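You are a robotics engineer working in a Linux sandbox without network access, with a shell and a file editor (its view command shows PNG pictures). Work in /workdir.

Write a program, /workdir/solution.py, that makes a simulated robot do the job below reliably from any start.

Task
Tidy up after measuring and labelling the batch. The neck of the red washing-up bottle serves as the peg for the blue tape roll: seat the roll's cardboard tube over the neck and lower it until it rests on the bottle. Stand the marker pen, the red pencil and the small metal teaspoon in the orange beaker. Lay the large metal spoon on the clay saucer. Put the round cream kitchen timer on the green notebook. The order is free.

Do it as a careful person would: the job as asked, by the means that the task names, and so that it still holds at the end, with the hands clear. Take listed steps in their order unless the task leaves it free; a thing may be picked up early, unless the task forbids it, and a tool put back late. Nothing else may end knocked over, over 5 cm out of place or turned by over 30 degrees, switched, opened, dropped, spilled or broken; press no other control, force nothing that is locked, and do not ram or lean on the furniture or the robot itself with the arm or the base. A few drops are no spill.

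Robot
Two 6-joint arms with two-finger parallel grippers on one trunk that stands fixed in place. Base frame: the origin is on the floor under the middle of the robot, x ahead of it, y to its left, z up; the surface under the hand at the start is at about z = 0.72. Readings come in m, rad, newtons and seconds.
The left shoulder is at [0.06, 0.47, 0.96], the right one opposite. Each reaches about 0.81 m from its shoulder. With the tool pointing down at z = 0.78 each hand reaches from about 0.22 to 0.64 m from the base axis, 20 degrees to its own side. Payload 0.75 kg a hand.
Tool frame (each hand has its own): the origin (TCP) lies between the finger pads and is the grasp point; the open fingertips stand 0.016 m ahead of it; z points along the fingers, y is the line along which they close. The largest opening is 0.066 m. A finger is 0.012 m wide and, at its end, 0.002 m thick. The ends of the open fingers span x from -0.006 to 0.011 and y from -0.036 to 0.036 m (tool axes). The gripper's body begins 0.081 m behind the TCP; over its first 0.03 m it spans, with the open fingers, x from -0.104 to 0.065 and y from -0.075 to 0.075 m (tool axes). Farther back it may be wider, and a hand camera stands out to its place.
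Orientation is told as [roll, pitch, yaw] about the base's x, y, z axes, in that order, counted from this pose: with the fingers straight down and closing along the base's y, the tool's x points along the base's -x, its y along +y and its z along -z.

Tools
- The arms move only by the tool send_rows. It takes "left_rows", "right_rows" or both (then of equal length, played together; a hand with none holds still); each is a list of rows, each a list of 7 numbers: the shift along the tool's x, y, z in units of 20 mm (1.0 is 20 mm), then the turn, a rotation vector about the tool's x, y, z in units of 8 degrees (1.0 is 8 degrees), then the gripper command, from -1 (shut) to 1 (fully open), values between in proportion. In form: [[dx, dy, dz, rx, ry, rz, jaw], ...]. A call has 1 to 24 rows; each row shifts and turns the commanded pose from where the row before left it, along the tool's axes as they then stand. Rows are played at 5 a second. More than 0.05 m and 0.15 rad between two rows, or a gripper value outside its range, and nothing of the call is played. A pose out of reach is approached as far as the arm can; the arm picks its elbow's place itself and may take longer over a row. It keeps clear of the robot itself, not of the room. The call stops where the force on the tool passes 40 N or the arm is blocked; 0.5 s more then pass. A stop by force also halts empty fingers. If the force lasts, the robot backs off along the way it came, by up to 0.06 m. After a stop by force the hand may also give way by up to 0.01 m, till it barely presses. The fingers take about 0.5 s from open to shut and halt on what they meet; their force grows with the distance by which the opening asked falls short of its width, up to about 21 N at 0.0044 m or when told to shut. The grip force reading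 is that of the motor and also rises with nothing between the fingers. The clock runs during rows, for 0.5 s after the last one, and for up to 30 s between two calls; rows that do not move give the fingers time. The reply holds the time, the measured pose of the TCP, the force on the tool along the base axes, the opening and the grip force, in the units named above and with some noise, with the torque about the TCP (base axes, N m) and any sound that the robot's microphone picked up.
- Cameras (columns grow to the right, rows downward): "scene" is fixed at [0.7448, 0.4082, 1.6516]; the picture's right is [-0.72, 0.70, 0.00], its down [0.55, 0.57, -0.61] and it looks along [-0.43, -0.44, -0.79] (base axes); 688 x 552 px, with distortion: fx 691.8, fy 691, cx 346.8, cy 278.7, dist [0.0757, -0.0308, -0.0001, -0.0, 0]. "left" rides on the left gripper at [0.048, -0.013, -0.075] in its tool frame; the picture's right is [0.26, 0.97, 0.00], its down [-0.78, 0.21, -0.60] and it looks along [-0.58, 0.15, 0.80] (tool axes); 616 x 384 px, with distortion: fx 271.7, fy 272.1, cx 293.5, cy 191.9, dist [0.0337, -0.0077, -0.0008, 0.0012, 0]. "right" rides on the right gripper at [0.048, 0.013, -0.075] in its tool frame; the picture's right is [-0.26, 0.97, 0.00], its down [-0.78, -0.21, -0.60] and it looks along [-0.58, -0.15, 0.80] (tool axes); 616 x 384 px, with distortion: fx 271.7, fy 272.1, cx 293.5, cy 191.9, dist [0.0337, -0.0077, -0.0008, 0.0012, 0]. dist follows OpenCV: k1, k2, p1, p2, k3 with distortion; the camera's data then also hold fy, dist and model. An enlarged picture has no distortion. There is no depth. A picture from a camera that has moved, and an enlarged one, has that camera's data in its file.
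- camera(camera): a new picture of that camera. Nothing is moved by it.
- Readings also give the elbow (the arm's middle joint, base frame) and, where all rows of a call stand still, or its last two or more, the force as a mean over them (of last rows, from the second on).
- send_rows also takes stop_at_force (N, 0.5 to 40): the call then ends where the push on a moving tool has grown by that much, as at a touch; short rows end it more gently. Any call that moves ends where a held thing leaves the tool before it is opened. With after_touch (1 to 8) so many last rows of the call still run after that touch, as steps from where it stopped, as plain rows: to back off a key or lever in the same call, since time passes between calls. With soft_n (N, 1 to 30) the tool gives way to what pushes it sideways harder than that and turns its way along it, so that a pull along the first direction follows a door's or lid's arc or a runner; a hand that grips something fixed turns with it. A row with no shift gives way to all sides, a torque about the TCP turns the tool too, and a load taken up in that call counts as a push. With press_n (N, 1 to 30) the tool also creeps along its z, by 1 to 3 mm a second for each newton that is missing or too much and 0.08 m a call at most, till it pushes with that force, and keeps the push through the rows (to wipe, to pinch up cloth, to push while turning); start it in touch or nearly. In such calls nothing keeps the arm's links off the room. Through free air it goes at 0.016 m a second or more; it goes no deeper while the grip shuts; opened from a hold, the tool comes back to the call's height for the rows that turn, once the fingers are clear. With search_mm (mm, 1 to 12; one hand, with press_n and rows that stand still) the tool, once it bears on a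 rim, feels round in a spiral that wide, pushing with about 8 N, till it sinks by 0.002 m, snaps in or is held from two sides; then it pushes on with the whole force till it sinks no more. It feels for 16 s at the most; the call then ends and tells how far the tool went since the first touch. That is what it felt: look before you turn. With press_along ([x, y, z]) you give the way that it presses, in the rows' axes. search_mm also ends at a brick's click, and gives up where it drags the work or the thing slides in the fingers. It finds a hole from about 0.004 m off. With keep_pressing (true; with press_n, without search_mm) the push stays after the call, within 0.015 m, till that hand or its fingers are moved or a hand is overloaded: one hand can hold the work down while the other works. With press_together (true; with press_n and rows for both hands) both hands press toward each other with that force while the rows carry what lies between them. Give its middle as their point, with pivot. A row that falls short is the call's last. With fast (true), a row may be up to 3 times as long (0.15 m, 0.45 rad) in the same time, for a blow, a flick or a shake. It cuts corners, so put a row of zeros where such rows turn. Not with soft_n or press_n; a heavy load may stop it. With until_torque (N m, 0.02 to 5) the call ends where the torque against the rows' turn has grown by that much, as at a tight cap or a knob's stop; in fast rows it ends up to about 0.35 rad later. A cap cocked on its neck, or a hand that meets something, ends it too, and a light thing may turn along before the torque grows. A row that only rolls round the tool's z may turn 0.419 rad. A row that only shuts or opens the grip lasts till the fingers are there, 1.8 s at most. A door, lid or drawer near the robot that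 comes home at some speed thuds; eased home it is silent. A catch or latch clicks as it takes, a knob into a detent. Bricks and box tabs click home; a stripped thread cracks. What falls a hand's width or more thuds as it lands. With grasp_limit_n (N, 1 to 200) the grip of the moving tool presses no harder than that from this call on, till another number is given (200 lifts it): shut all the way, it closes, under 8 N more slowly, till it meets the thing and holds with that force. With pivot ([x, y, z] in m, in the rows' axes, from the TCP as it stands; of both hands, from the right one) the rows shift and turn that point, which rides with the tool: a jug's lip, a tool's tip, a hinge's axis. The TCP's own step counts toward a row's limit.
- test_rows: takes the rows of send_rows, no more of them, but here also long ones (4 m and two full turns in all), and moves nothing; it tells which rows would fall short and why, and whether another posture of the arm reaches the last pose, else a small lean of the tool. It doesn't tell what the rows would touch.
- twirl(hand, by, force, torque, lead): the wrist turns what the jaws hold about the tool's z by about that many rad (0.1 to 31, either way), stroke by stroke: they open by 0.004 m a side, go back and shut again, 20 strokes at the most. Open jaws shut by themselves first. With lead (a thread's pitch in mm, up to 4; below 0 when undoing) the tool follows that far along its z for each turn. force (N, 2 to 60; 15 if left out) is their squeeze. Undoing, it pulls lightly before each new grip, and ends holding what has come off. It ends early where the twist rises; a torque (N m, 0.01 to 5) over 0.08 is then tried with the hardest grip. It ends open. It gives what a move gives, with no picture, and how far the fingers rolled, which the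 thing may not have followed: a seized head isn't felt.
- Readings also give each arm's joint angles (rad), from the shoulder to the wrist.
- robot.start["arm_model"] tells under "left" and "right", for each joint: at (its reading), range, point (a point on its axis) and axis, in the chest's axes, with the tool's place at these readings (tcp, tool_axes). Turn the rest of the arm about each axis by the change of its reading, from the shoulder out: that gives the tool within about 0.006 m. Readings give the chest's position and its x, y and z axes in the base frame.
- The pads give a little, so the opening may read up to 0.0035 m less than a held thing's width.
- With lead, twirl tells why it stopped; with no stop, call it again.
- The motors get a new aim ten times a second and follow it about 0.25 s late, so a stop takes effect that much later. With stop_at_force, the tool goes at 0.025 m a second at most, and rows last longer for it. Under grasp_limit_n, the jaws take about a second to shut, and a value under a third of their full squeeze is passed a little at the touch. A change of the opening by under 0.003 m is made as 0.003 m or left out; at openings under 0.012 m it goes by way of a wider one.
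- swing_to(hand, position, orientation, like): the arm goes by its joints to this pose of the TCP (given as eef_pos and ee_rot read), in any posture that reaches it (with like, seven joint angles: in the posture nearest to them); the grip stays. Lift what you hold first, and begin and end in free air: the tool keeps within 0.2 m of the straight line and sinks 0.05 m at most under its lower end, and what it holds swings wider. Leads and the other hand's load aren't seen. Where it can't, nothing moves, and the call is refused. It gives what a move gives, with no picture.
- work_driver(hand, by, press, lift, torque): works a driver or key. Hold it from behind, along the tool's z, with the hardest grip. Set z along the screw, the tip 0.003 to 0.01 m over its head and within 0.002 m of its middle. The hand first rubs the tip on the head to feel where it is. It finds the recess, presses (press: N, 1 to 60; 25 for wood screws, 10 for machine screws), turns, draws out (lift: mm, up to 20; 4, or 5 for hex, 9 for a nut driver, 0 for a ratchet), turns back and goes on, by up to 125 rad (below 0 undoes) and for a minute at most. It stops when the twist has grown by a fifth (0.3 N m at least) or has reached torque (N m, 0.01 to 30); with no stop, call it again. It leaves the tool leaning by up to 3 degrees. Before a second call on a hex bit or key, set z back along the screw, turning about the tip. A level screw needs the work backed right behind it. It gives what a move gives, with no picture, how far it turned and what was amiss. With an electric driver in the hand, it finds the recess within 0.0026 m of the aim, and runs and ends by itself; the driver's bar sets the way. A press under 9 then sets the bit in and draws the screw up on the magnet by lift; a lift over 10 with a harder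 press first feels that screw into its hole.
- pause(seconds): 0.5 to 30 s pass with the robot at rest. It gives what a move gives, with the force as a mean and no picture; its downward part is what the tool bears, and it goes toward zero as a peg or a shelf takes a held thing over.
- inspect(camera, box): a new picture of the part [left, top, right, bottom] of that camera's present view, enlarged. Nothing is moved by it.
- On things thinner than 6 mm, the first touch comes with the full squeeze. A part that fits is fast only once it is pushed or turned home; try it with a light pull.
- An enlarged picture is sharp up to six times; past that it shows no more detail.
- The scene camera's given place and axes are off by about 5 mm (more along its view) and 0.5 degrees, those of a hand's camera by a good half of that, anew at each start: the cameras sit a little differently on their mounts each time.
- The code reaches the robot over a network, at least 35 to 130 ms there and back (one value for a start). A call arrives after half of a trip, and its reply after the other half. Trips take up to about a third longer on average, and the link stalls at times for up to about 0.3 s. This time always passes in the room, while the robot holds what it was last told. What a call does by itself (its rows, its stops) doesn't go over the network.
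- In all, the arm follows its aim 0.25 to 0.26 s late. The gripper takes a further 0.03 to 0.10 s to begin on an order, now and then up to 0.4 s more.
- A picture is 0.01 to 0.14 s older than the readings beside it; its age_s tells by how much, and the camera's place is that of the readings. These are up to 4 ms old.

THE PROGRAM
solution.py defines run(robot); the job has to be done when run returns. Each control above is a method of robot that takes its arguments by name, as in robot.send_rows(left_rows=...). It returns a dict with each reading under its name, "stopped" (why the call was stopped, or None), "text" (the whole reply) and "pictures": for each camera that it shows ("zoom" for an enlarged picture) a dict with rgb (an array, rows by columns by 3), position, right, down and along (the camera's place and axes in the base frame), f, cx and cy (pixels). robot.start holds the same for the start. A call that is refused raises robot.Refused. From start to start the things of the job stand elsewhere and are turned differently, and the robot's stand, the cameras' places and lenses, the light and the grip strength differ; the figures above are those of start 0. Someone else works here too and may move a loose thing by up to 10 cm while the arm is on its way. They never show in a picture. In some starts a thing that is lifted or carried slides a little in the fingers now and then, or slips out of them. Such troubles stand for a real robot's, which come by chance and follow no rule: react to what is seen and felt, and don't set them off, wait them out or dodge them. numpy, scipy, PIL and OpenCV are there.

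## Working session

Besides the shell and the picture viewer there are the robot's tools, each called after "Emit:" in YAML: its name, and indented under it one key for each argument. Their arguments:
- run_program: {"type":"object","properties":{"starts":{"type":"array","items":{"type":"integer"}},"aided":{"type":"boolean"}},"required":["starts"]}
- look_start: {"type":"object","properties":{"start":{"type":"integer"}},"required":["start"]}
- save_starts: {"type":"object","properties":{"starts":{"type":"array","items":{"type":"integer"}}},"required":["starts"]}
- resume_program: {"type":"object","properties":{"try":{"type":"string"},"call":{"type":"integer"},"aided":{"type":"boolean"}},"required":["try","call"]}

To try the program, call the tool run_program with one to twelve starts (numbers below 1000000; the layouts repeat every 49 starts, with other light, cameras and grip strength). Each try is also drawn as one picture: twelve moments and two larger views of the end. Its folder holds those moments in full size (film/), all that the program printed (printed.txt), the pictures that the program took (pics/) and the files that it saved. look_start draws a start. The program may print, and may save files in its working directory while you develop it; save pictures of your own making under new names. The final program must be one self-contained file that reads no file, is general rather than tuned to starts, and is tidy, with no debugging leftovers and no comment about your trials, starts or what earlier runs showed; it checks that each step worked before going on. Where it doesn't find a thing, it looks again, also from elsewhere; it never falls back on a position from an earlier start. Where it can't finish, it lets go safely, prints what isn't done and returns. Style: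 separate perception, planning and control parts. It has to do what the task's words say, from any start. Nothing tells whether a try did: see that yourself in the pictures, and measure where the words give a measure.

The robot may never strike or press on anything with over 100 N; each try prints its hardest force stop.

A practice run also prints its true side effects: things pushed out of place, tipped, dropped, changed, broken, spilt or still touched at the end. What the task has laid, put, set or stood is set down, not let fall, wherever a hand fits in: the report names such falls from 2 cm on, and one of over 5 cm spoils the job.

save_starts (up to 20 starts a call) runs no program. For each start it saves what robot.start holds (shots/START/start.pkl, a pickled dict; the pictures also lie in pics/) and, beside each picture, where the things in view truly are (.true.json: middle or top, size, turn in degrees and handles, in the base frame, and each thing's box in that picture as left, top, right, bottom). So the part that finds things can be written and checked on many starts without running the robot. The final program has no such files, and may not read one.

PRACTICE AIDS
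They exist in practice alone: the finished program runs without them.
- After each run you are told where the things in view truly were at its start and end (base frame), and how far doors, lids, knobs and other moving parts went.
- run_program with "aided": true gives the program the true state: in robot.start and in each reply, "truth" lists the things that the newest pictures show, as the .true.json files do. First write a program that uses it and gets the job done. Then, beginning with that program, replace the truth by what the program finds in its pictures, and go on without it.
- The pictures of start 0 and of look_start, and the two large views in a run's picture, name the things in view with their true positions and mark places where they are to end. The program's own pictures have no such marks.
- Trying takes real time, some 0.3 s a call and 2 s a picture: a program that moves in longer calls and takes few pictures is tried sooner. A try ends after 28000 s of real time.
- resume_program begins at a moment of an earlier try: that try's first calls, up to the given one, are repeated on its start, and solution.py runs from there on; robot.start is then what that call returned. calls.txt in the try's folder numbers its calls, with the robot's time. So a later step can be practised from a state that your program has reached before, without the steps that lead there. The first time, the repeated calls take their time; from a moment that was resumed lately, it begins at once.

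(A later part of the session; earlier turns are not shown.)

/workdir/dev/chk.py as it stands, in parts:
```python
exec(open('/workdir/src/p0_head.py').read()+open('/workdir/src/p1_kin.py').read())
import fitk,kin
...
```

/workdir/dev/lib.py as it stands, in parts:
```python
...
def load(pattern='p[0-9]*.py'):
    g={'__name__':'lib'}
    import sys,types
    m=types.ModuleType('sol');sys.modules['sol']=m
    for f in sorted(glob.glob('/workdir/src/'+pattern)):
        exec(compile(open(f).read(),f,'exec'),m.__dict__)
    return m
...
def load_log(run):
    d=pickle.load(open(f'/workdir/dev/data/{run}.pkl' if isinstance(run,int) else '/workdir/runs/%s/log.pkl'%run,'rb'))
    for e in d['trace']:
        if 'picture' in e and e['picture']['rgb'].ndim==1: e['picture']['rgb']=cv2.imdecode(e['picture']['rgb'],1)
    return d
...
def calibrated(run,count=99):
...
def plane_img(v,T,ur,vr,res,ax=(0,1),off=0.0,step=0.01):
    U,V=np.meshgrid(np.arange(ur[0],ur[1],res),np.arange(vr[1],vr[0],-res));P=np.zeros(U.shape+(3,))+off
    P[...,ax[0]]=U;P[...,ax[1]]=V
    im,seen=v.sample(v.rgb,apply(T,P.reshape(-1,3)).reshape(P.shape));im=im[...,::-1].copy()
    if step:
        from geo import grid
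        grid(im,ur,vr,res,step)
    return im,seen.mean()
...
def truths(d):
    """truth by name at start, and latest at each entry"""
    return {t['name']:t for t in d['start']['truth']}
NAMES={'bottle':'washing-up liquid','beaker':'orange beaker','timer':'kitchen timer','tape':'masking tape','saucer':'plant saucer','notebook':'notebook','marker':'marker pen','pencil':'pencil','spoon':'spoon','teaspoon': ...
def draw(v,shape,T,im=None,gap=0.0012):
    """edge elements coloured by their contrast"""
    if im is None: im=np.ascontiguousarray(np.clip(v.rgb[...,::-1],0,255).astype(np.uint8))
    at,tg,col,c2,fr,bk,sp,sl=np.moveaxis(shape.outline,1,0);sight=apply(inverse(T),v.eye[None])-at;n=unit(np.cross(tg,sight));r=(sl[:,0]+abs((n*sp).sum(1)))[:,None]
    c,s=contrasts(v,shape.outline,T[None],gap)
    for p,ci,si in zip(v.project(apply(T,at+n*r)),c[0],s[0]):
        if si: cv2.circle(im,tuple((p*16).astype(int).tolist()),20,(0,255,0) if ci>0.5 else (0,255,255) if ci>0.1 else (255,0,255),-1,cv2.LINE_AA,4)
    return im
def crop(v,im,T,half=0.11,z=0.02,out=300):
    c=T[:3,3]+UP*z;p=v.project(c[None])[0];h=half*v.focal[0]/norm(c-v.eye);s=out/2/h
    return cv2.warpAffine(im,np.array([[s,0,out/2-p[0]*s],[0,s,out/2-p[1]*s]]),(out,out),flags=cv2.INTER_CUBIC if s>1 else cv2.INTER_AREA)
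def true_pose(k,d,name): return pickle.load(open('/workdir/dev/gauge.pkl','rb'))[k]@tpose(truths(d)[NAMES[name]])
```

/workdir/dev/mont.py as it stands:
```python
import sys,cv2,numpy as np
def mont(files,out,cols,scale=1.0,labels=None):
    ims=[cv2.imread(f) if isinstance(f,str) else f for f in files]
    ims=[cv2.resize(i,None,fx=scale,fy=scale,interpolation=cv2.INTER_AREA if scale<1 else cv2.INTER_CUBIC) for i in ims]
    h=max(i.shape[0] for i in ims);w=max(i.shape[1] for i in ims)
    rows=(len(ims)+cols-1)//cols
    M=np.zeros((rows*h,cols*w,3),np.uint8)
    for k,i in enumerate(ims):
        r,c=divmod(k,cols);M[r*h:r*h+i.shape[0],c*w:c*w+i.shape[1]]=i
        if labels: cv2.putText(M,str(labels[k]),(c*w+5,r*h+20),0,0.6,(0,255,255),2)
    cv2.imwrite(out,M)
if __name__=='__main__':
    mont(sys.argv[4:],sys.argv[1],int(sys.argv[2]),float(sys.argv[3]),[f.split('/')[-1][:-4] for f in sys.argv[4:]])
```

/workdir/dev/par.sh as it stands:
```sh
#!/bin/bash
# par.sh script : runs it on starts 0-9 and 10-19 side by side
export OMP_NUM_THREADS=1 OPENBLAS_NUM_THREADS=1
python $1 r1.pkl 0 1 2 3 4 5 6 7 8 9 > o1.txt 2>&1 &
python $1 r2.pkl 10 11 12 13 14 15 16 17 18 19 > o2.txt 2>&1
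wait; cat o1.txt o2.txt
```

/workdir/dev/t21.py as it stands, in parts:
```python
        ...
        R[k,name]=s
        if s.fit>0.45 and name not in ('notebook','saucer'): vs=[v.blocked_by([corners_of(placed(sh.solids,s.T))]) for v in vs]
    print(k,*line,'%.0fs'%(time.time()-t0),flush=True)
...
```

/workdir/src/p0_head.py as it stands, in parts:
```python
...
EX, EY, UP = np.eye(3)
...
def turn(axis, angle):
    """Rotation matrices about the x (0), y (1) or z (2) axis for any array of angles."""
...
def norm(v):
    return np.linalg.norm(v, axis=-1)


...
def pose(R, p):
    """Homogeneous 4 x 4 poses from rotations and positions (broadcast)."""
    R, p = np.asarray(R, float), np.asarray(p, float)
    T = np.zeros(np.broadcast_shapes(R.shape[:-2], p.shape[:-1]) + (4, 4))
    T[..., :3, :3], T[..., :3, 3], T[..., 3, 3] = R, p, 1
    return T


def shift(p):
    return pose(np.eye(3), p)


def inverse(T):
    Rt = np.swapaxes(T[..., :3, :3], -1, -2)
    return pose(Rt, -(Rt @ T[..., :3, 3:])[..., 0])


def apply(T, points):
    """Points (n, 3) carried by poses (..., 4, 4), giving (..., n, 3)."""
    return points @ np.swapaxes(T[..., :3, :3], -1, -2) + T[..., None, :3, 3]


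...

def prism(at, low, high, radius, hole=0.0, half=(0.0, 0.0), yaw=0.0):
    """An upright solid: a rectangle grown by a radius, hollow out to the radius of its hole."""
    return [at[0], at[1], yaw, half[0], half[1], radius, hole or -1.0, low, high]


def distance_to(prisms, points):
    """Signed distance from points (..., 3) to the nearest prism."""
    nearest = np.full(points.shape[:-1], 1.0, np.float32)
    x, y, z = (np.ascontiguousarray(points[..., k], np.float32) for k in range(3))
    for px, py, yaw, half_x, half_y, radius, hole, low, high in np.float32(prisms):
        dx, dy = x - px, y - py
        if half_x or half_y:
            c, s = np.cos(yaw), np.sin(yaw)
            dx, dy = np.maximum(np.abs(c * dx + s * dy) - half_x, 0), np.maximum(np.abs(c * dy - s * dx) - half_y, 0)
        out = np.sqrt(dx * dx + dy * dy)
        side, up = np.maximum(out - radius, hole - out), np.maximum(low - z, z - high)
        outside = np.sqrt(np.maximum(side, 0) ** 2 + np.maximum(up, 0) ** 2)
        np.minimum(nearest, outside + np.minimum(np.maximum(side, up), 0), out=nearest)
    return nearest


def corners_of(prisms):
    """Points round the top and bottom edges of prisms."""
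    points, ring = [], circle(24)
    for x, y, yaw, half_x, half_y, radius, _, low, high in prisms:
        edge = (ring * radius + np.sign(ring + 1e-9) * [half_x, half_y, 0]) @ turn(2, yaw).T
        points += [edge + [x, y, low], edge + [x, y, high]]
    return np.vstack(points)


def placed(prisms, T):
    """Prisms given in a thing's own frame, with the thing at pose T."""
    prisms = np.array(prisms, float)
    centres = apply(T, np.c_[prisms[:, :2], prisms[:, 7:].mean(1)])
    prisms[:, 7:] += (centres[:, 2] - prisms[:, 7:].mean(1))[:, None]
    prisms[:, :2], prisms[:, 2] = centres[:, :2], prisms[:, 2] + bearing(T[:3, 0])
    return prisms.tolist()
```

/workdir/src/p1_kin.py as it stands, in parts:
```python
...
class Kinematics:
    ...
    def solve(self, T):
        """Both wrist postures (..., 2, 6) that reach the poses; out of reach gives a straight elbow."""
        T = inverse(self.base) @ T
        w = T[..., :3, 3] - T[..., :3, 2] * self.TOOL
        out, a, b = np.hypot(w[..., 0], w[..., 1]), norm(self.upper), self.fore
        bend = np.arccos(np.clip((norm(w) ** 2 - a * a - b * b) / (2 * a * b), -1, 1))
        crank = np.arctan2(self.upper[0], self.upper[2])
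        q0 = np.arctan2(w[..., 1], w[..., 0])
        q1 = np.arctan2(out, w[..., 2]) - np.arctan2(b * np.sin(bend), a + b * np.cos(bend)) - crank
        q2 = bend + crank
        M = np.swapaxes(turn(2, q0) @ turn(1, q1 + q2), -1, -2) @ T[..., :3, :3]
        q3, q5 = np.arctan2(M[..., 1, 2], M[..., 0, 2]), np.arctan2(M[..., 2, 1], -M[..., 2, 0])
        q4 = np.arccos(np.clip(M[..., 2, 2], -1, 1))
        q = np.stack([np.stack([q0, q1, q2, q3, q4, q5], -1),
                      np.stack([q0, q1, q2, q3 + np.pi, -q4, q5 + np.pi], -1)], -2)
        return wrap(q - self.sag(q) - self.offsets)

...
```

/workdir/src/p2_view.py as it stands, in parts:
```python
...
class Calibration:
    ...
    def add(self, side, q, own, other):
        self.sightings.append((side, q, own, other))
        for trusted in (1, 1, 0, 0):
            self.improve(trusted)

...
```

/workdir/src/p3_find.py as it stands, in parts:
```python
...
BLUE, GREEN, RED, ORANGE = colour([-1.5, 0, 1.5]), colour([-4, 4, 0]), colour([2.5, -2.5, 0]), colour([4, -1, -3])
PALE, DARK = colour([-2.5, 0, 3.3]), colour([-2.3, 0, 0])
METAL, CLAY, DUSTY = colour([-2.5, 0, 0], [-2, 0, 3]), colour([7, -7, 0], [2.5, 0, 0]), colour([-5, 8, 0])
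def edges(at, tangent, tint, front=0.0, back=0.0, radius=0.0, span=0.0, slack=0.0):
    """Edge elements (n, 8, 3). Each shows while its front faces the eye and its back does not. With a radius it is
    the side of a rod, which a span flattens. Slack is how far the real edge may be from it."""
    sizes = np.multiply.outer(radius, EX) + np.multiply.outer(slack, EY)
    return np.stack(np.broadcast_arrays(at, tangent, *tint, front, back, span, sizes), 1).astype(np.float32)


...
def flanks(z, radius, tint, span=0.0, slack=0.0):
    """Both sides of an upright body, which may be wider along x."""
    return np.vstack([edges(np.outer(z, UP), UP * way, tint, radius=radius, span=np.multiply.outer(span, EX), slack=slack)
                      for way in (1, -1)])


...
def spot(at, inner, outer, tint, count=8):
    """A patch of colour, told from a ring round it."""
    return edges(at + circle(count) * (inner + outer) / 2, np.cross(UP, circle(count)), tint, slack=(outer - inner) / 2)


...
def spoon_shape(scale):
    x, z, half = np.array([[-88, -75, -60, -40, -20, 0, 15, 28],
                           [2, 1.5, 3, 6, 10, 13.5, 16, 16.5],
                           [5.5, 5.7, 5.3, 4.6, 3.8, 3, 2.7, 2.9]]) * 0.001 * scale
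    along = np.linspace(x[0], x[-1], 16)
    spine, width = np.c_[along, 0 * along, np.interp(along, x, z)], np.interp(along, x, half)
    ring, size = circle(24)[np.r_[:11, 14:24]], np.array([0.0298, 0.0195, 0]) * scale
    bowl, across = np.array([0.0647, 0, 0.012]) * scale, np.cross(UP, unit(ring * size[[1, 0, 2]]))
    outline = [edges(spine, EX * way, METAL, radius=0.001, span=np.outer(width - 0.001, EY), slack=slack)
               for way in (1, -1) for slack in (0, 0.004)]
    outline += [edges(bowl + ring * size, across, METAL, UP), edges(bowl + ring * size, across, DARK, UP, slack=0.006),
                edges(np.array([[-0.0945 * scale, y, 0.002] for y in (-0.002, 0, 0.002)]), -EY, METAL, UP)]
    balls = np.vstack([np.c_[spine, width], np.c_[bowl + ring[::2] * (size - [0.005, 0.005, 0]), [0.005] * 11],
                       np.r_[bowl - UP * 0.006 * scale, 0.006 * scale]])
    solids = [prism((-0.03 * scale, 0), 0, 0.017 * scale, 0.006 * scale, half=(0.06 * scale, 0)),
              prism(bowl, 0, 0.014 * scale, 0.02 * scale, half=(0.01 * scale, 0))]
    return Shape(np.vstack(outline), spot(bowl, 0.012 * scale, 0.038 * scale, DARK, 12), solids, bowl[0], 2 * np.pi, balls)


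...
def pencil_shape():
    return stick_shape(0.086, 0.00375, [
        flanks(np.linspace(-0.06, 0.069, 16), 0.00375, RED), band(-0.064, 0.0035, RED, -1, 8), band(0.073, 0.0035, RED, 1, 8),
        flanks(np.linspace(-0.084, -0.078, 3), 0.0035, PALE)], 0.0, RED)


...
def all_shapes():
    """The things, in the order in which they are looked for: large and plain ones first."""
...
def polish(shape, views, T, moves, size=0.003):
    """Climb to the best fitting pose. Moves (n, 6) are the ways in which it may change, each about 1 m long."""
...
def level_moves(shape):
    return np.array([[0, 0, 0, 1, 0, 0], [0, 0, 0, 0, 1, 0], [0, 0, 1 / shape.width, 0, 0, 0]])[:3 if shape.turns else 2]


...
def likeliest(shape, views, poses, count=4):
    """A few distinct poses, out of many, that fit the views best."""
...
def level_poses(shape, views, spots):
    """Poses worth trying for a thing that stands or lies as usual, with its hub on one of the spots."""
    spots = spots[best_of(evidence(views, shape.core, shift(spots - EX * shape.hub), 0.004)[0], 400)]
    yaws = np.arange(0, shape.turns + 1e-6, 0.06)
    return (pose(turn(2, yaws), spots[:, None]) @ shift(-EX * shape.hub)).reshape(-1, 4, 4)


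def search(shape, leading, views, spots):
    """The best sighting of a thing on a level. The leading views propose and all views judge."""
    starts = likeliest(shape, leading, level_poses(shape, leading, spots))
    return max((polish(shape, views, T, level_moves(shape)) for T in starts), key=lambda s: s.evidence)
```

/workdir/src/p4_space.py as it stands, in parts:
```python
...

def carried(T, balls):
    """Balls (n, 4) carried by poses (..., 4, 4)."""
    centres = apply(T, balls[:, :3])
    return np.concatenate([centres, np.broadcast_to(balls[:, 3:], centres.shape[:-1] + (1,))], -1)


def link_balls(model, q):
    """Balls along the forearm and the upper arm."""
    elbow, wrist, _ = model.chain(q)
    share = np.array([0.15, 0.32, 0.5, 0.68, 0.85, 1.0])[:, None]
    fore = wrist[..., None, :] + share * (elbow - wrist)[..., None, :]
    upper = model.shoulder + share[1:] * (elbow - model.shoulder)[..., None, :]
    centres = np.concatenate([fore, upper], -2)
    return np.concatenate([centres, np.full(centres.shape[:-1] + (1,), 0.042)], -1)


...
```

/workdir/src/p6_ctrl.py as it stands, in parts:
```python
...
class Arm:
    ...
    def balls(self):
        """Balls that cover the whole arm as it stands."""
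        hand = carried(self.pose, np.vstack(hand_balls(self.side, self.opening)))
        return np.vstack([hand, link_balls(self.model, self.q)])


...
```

```bash
cd /workdir; python - <<'E'
import re
def sub(f,a,b,n=1):
    s=open(f).read();assert s.count(a)>=1,(f,a);open(f,'w').write(s.replace(a,b))
f='src/p0_head.py'
sub(f,'''def prism(at, low, high, radius, hole=0.0, half=(0.0, 0.0), yaw=0.0):
    """An upright solid: a rectangle grown by a radius, hollow out to the radius of its hole."""
    return [at[0], at[1], yaw, half[0], half[1], radius, hole or -1.0, low, high]
''','''def prism(at, low, high, radius, hole=0.0, half=(0.0, 0.0), yaw=0.0, skin=0.0):
    """An upright solid: a rectangle grown by a radius, hollow out to the radius of its hole, with a skin all round."""
    return [at[0], at[1], yaw, half[0], half[1], radius, hole or -1.0, skin, low, high]


def as_prisms(balls):
    return [prism((x, y), z, z, 0.0, skin=radius) for x, y, z, radius in balls]


def carried(T, balls):
    """Balls (x, y, z, radius) carried by poses (..., 4, 4)."""
    centres = apply(T, balls[:, :3])
    return np.concatenate([centres, np.broadcast_to(balls[:, 3:], centres.shape[:-1] + (1,))], -1)
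''')
sub(f,'''    """Signed distance from points (..., 3) to the nearest prism."""
    nearest = np.full(points.shape[:-1], 1.0, np.float32)
    x, y, z = (np.ascontiguousarray(points[..., k], np.float32) for k in range(3))
    for px, py, yaw, half_x, half_y, radius, hole, low, high in np.float32(prisms):
''','''    """Signed distance from points (..., 3) to the nearest prism, up to 0.12 m."""
    nearest = np.full(points.shape[:-1], 0.12, np.float32)
    x, y, z = (np.ascontiguousarray(points[..., k], np.float32) for k in range(3))
    first, last = np.array([[v.min(initial=9), v.max(initial=-9)] for v in (x, y, z)]).T
    for px, py, yaw, half_x, half_y, radius, hole, skin, low, high in np.float32(prisms):
        beside = np.maximum(first - [px, py, high], [px, py, low] - last) - skin
        if max(beside[:2].max() - radius - half_x - half_y, beside[2]) > 0.12:
            continue
''')
sub(f,"np.minimum(nearest, outside + np.minimum(np.maximum(side, up), 0), out=nearest)","np.minimum(nearest, outside + np.minimum(np.maximum(side, up), 0) - skin, out=nearest)")
sub(f,'''    for x, y, yaw, half_x, half_y, radius, _, low, high in prisms:
        edge = (ring * radius + np.sign(ring + 1e-9) * [half_x, half_y, 0]) @ turn(2, yaw).T
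        points += [edge + [x, y, low], edge + [x, y, high]]''','''    for x, y, yaw, half_x, half_y, radius, _, skin, low, high in prisms:
        edge = (ring * (radius + skin) + np.sign(ring + 1e-9) * [half_x, half_y, 0]) @ turn(2, yaw).T
        points += [edge + [x, y, low - skin], edge + [x, y, high + skin]]''')
sub(f,"prisms[:, 7:]","prisms[:, 8:]")
f='src/p1_kin.py'
sub(f,'''        bend = np.arccos(np.clip((norm(w) ** 2 - a * a - b * b) / (2 * a * b), -1, 1))
''','''        stretch = (norm(w) ** 2 - a * a - b * b) / (2 * a * b)
        bend = np.arccos(np.clip(stretch, -1, 1)) - np.clip(stretch - 1, 0, 2)
''')
sub(f,"out of reach gives a straight elbow","out of reach gives an overstretched elbow")
f='src/p3_find.py'
sub(f,"spot(bowl, 0.012 * scale, 0.038 * scale, DARK, 12)","spot(bowl, 0.017 * scale, 0.034 * scale, METAL, 12)")
sub(f,"0.004)[0], 400)]","0.004)[0], 600)]")
f='src/p4_space.py'
s=open(f).read();a=s.index('def carried');b=s.index('def link_balls');open(f,'w').write(s[:a]+s[b:])
E
cd dev; sed -i "s/ and name not in ('notebook','saucer')//" t21.py; ./par.sh t21.py | sed 's/vin.*bea/bea/'
```

```text
0 bot 73 bea 69 tim 69 tap 80 sau 74 not 96 mar 51 pen 72 spo 80 tea 76 8s
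1 bot 64 bea 54 tim 62 tap 85 sau 79 not 90 mar 80 pen 72 spo 73 tea 74 9s
2 bot 76 bea 70 tim 62 tap 49 sau 84 not 91 mar 80 pen 78 spo 83 tea 70 8s
3 bot 70 bea 74 tim 62 tap 80 sau 78 not 90 !!5,0 mar 75 pen 73 spo 66 tea 37 !!561,172 9s
4 bot 78 bea 69 tim 54 tap 73 sau 80 not 90 mar 77 pen 61 !!9,-179 spo 80 tea 70 9s
5 bot 76 bea 74 tim 55 tap 70 sau 74 not 84 !!4,0 mar 79 pen 68 spo 57 !!4,0 tea 77 9s
6 bot 80 !!0,-12 bea 72 tim 57 tap 70 sau 76 not 91 !!5,0 mar 78 pen 69 spo 71 tea 78 9s
7 bot 73 bea 80 tim 62 tap 73 sau 75 not 92 !!5,0 mar 78 pen 74 spo 50 tea 71 9s
8 bot 72 bea 77 tim 62 tap 78 sau 84 not 94 mar 77 pen 79 spo 69 tea 77 9s
9 bot 73 bea 75 tim 63 tap 77 sau 76 not 93 mar 79 pen 76 spo 71 tea 70 8s
10 bot 73 bea 70 tim 58 tap 74 sau 81 not 92 mar 78 pen 60 spo 64 !!4,-1 tea 70 9s
11 bot 72 bea 74 tim 65 tap 79 sau 80 not 94 !!5,0 mar 79 pen 72 spo 51 !!8,0 tea 77 9s
12 bot 72 bea 71 tim 59 tap 78 sau 71 not 91 mar 73 pen 75 spo 66 !!6,0 tea 77 8s
13 bot 67 bea 74 tim 64 tap 77 sau 78 not 95 mar 74 pen 72 spo 70 tea 67 8s
14 bot 70 bea 76 tim 59 tap 81 sau 78 not 94 !!6,0 mar 81 pen 77 spo 77 tea 73 9s
15 bot 74 bea 74 tim 64 tap 83 sau 80 not 95 mar 82 pen 83 spo 75 !!5,-1 tea 79 9s
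16 bot 75 bea 75 tim 59 tap 77 sau 74 not 94 !!4,0 mar 80 pen 77 spo 76 tea 71 8s
17 bot 69 bea 76 tim 60 tap 79 sau 74 not 92 !!4,0 mar 81 pen 77 spo 48 !!235,95 tea 37 !!242,78 9s
18 bot 51 bea 66 tim 57 tap 73 sau 71 not 85 !!5,0 mar 77 pen 62 spo 67 tea 68 9s
19 bot 69 bea 76 tim 55 tap 68 sau 79 not 90 !!5,0 mar 73 pen 72 spo 72 tea 76 9s
```

```bash
cd /workdir/dev; cat > t25.py <<'E'
from lib import *
import collections
Z=collections.defaultdict(set)
for k in range(20):
    d=load_log(k);tr=truths(d)
    for n,m in NAMES.items(): Z[n].add(tuple(np.round(tr[m]['size'],3)))
for n in Z: print(n,[tuple(map(float,z)) for z in Z[n]][:6])
SH=all_shapes();R={**pickle.load(open('r1.pkl','rb')),**pickle.load(open('r2.pkl','rb'))}
ims=[];lab=[]
for k,name in ((5,'spoon'),(10,'spoon'),(11,'spoon'),(12,'spoon'),(15,'spoon'),(18,'spoon'),(3,'teaspoon'),(4,'pencil')):
    d,rig,views=calibrated(k,1);T=R[k,name][0] if k!=3 else true_pose(k,d,name)
    print(k,(inverse(true_pose(k,d,name))@T)[:2,3]*1000)
    ims+=[crop(views[0],draw(views[0],SH[name],T),T,0.11,0,400)];lab+=[k]
mont(ims,'m.png',4,1,lab)
E
python t25.py
```

```text
bottle [(0.078, 0.05, 0.225)]
beaker [(0.09, 0.088, 0.115)]
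timer [(0.062, 0.062, 0.034)]
tape [(0.112, 0.112, 0.025)]
saucer [(0.15, 0.15, 0.028)]
notebook [(0.155, 0.21, 0.013)]
marker [(0.135, 0.02, 0.018)]
pencil [(0.172, 0.008, 0.008)]
spoon [(0.189, 0.039, 0.018)]
teaspoon [(0.14, 0.029, 0.014)]
5 [ 4.613 -1.462]
10 [ 4.131 -0.776]
11 [ 8.22  -0.249]
12 [ 6.08  -1.625]
15 [ 5.573 -1.143]
18 [-2.915 -0.464]
3 [0. 0.]
4 [ 9.757 -1.282]
```

View /workdir/dev/m.png

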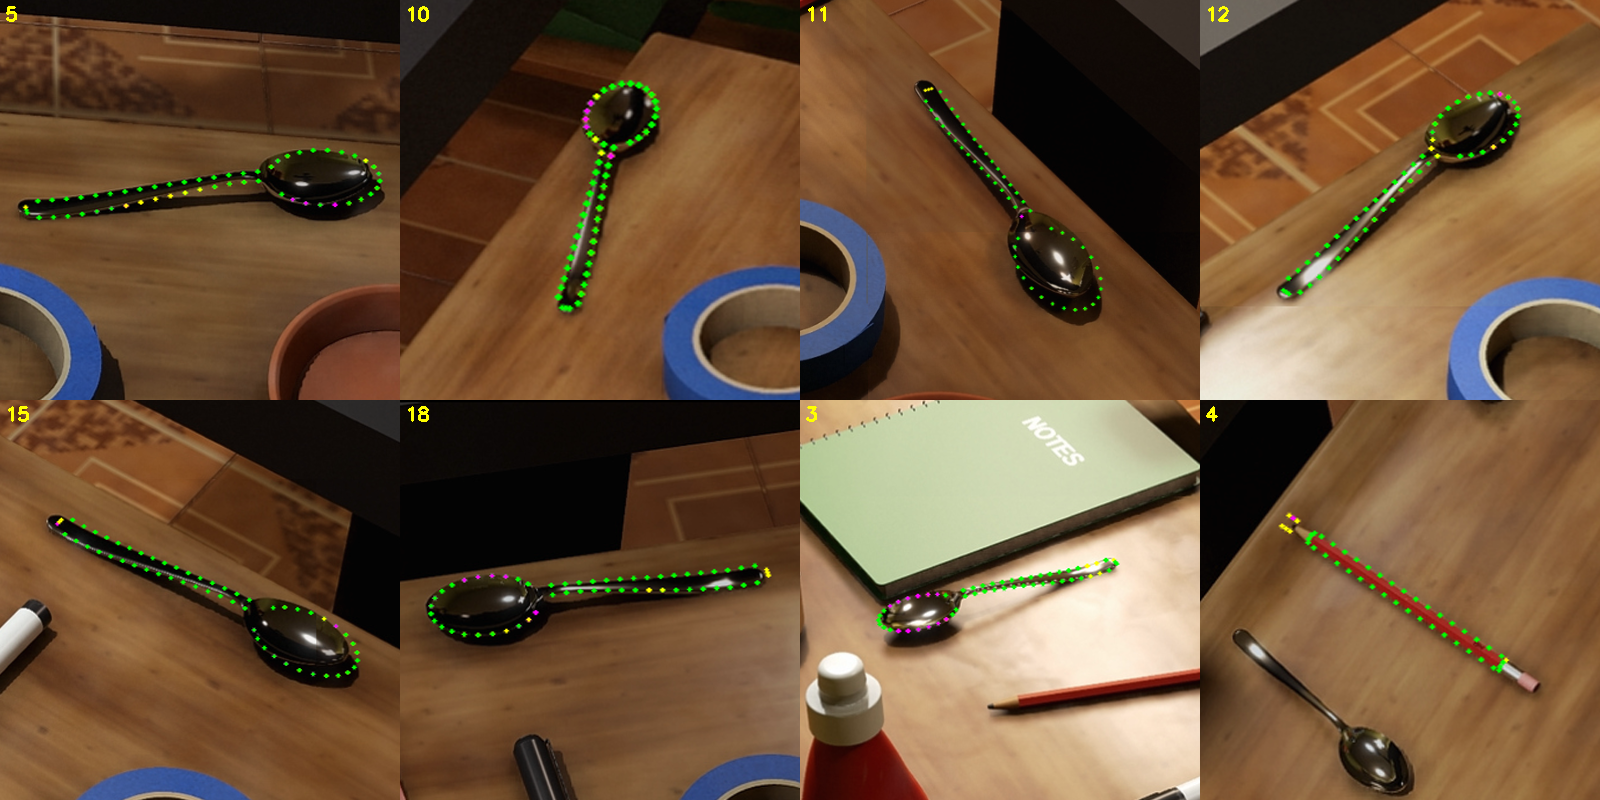

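```bash
cd /workdir; cat > dev/ed.py <<'E'
def sub(f,a,b):
    f='/workdir/src/'+f if '/' not in f else f
    s=open(f).read();assert s.count(a)>=1,(f,a);open(f,'w').write(s.replace(a,b))
def between(f,a,b,new):
    """replace from the start of a up to (not including) b; b=None means the end"""
    f='/workdir/src/'+f if '/' not in f else f
    s=open(f).read();i=s.index(a);j=len(s) if b is None else s.index(b,i+1);open(f,'w').write(s[:i]+new+s[j:])
E
cd dev; python - <<'E'
from ed import *
sub('p3_find.py','''    outline += [edges(bowl + ring * size, across, METAL, UP), edges(bowl + ring * size, across, DARK, UP, slack=0.006),
                edges(np.array([[-0.0945 * scale, y, 0.002] for y in (-0.002, 0, 0.002)]), -EY, METAL, UP)]
''','''    outline += [edges(bowl + ring * size, across, METAL, UP), edges(bowl + ring * size, across, DARK, UP, slack=0.006)]
    outline += [edges(np.outer(np.linspace(-0.002, 0.002, 5), EY) + [-0.0945 * scale, 0, 0.002], -EY, METAL, slack=slack)
                for slack in (0, 0.002, 0.004)]
''')
sub('p3_find.py',"flanks(np.linspace(-0.084, -0.078, 3), 0.0035, PALE)], 0.0, RED)","flanks(np.linspace(-0.084, -0.067, 6), 0.0035, PALE), flanks([0.0815, 0.0835], 0.0008, DARK)], 0.0, RED)")
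between('p3_find.py','def search(',None,'''def search(shape, leading, views, spots):
    """The best sighting of a thing on a level. The leading views propose and all views judge."""
    starts = likeliest(shape, leading, level_poses(shape, leading, spots))
    best = max((polish(shape, views, T, level_moves(shape)) for T in starts), key=lambda s: s.evidence)
    if shape.turns > np.pi:
        turned = polish(shape, views, best.T @ pose(turn(2, np.pi), np.zeros(3)), level_moves(shape))
        return max(best, turned, key=lambda s: s.evidence)
    return best
''')
E
./par.sh t21.py | sed 's/bot.*mar/mar/'
```

```text
0 mar 51 pen 67 spo 81 tea 76 8s
1 mar 80 pen 68 spo 75 tea 74 9s
2 mar 80 pen 74 spo 84 tea 71 8s
3 mar 75 pen 70 spo 67 tea 38 !!547,8 9s
4 mar 77 pen 48 !!9,-178 spo 79 tea 70 9s
5 mar 79 pen 57 spo 54 !!4,0 tea 79 9s
6 mar 78 pen 66 spo 71 tea 79 10s
7 mar 78 pen 64 spo 54 tea 72 8s
8 mar 77 pen 71 spo 69 tea 78 9s
9 mar 79 pen 65 spo 73 tea 70 8s
10 mar 78 pen 56 spo 65 tea 69 9s
11 mar 79 pen 62 spo 51 tea 77 9s
12 mar 73 pen 69 spo 65 !!4,0 tea 48 !!517,133 9s
13 mar 74 pen 68 spo 72 tea 67 9s
14 mar 81 pen 69 spo 77 tea 73 9s
15 mar 82 pen 78 spo 74 tea 80 9s
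16 mar 80 pen 69 spo 76 tea 71 9s
17 mar 81 pen 69 spo 56 !!236,-78 tea 39 !!260,-89 9s
18 mar 77 pen 60 spo 67 tea 69 9s
19 mar 73 pen 69 spo 74 tea 77 9s
```

```bash
cd /workdir/dev; cat > t26.py <<'E'
from lib import *
SH=all_shapes();R={**pickle.load(open('r1.pkl','rb')),**pickle.load(open('r2.pkl','rb'))}
ims=[]
for k in (0,2,4,5,7,10,11,15,18):
    d,rig,views=calibrated(k,1);T=true_pose(k,d,'pencil')
    print(k,(inverse(T)@R[k,'pencil'][0])[:2,3]*1000)
    im,_=plane_img(views[0],T@shift(UP*0.00375),(-0.095,0.095),(-0.01,0.01),0.00015);ims.append(im)
cv2.imwrite('m.png',np.vstack(ims).astype(np.uint8))
E
python t26.py
```

```text
0 [ 0.873 -0.786]
2 [0.612 0.03 ]
4 [ 9.008 -1.075]
5 [-1.133  0.106]
7 [-0.629  0.909]
10 [ 0.647 -1.053]
11 [0.716 0.812]
15 [-0.609 -0.112]
18 [ 0.923 -1.007]
```

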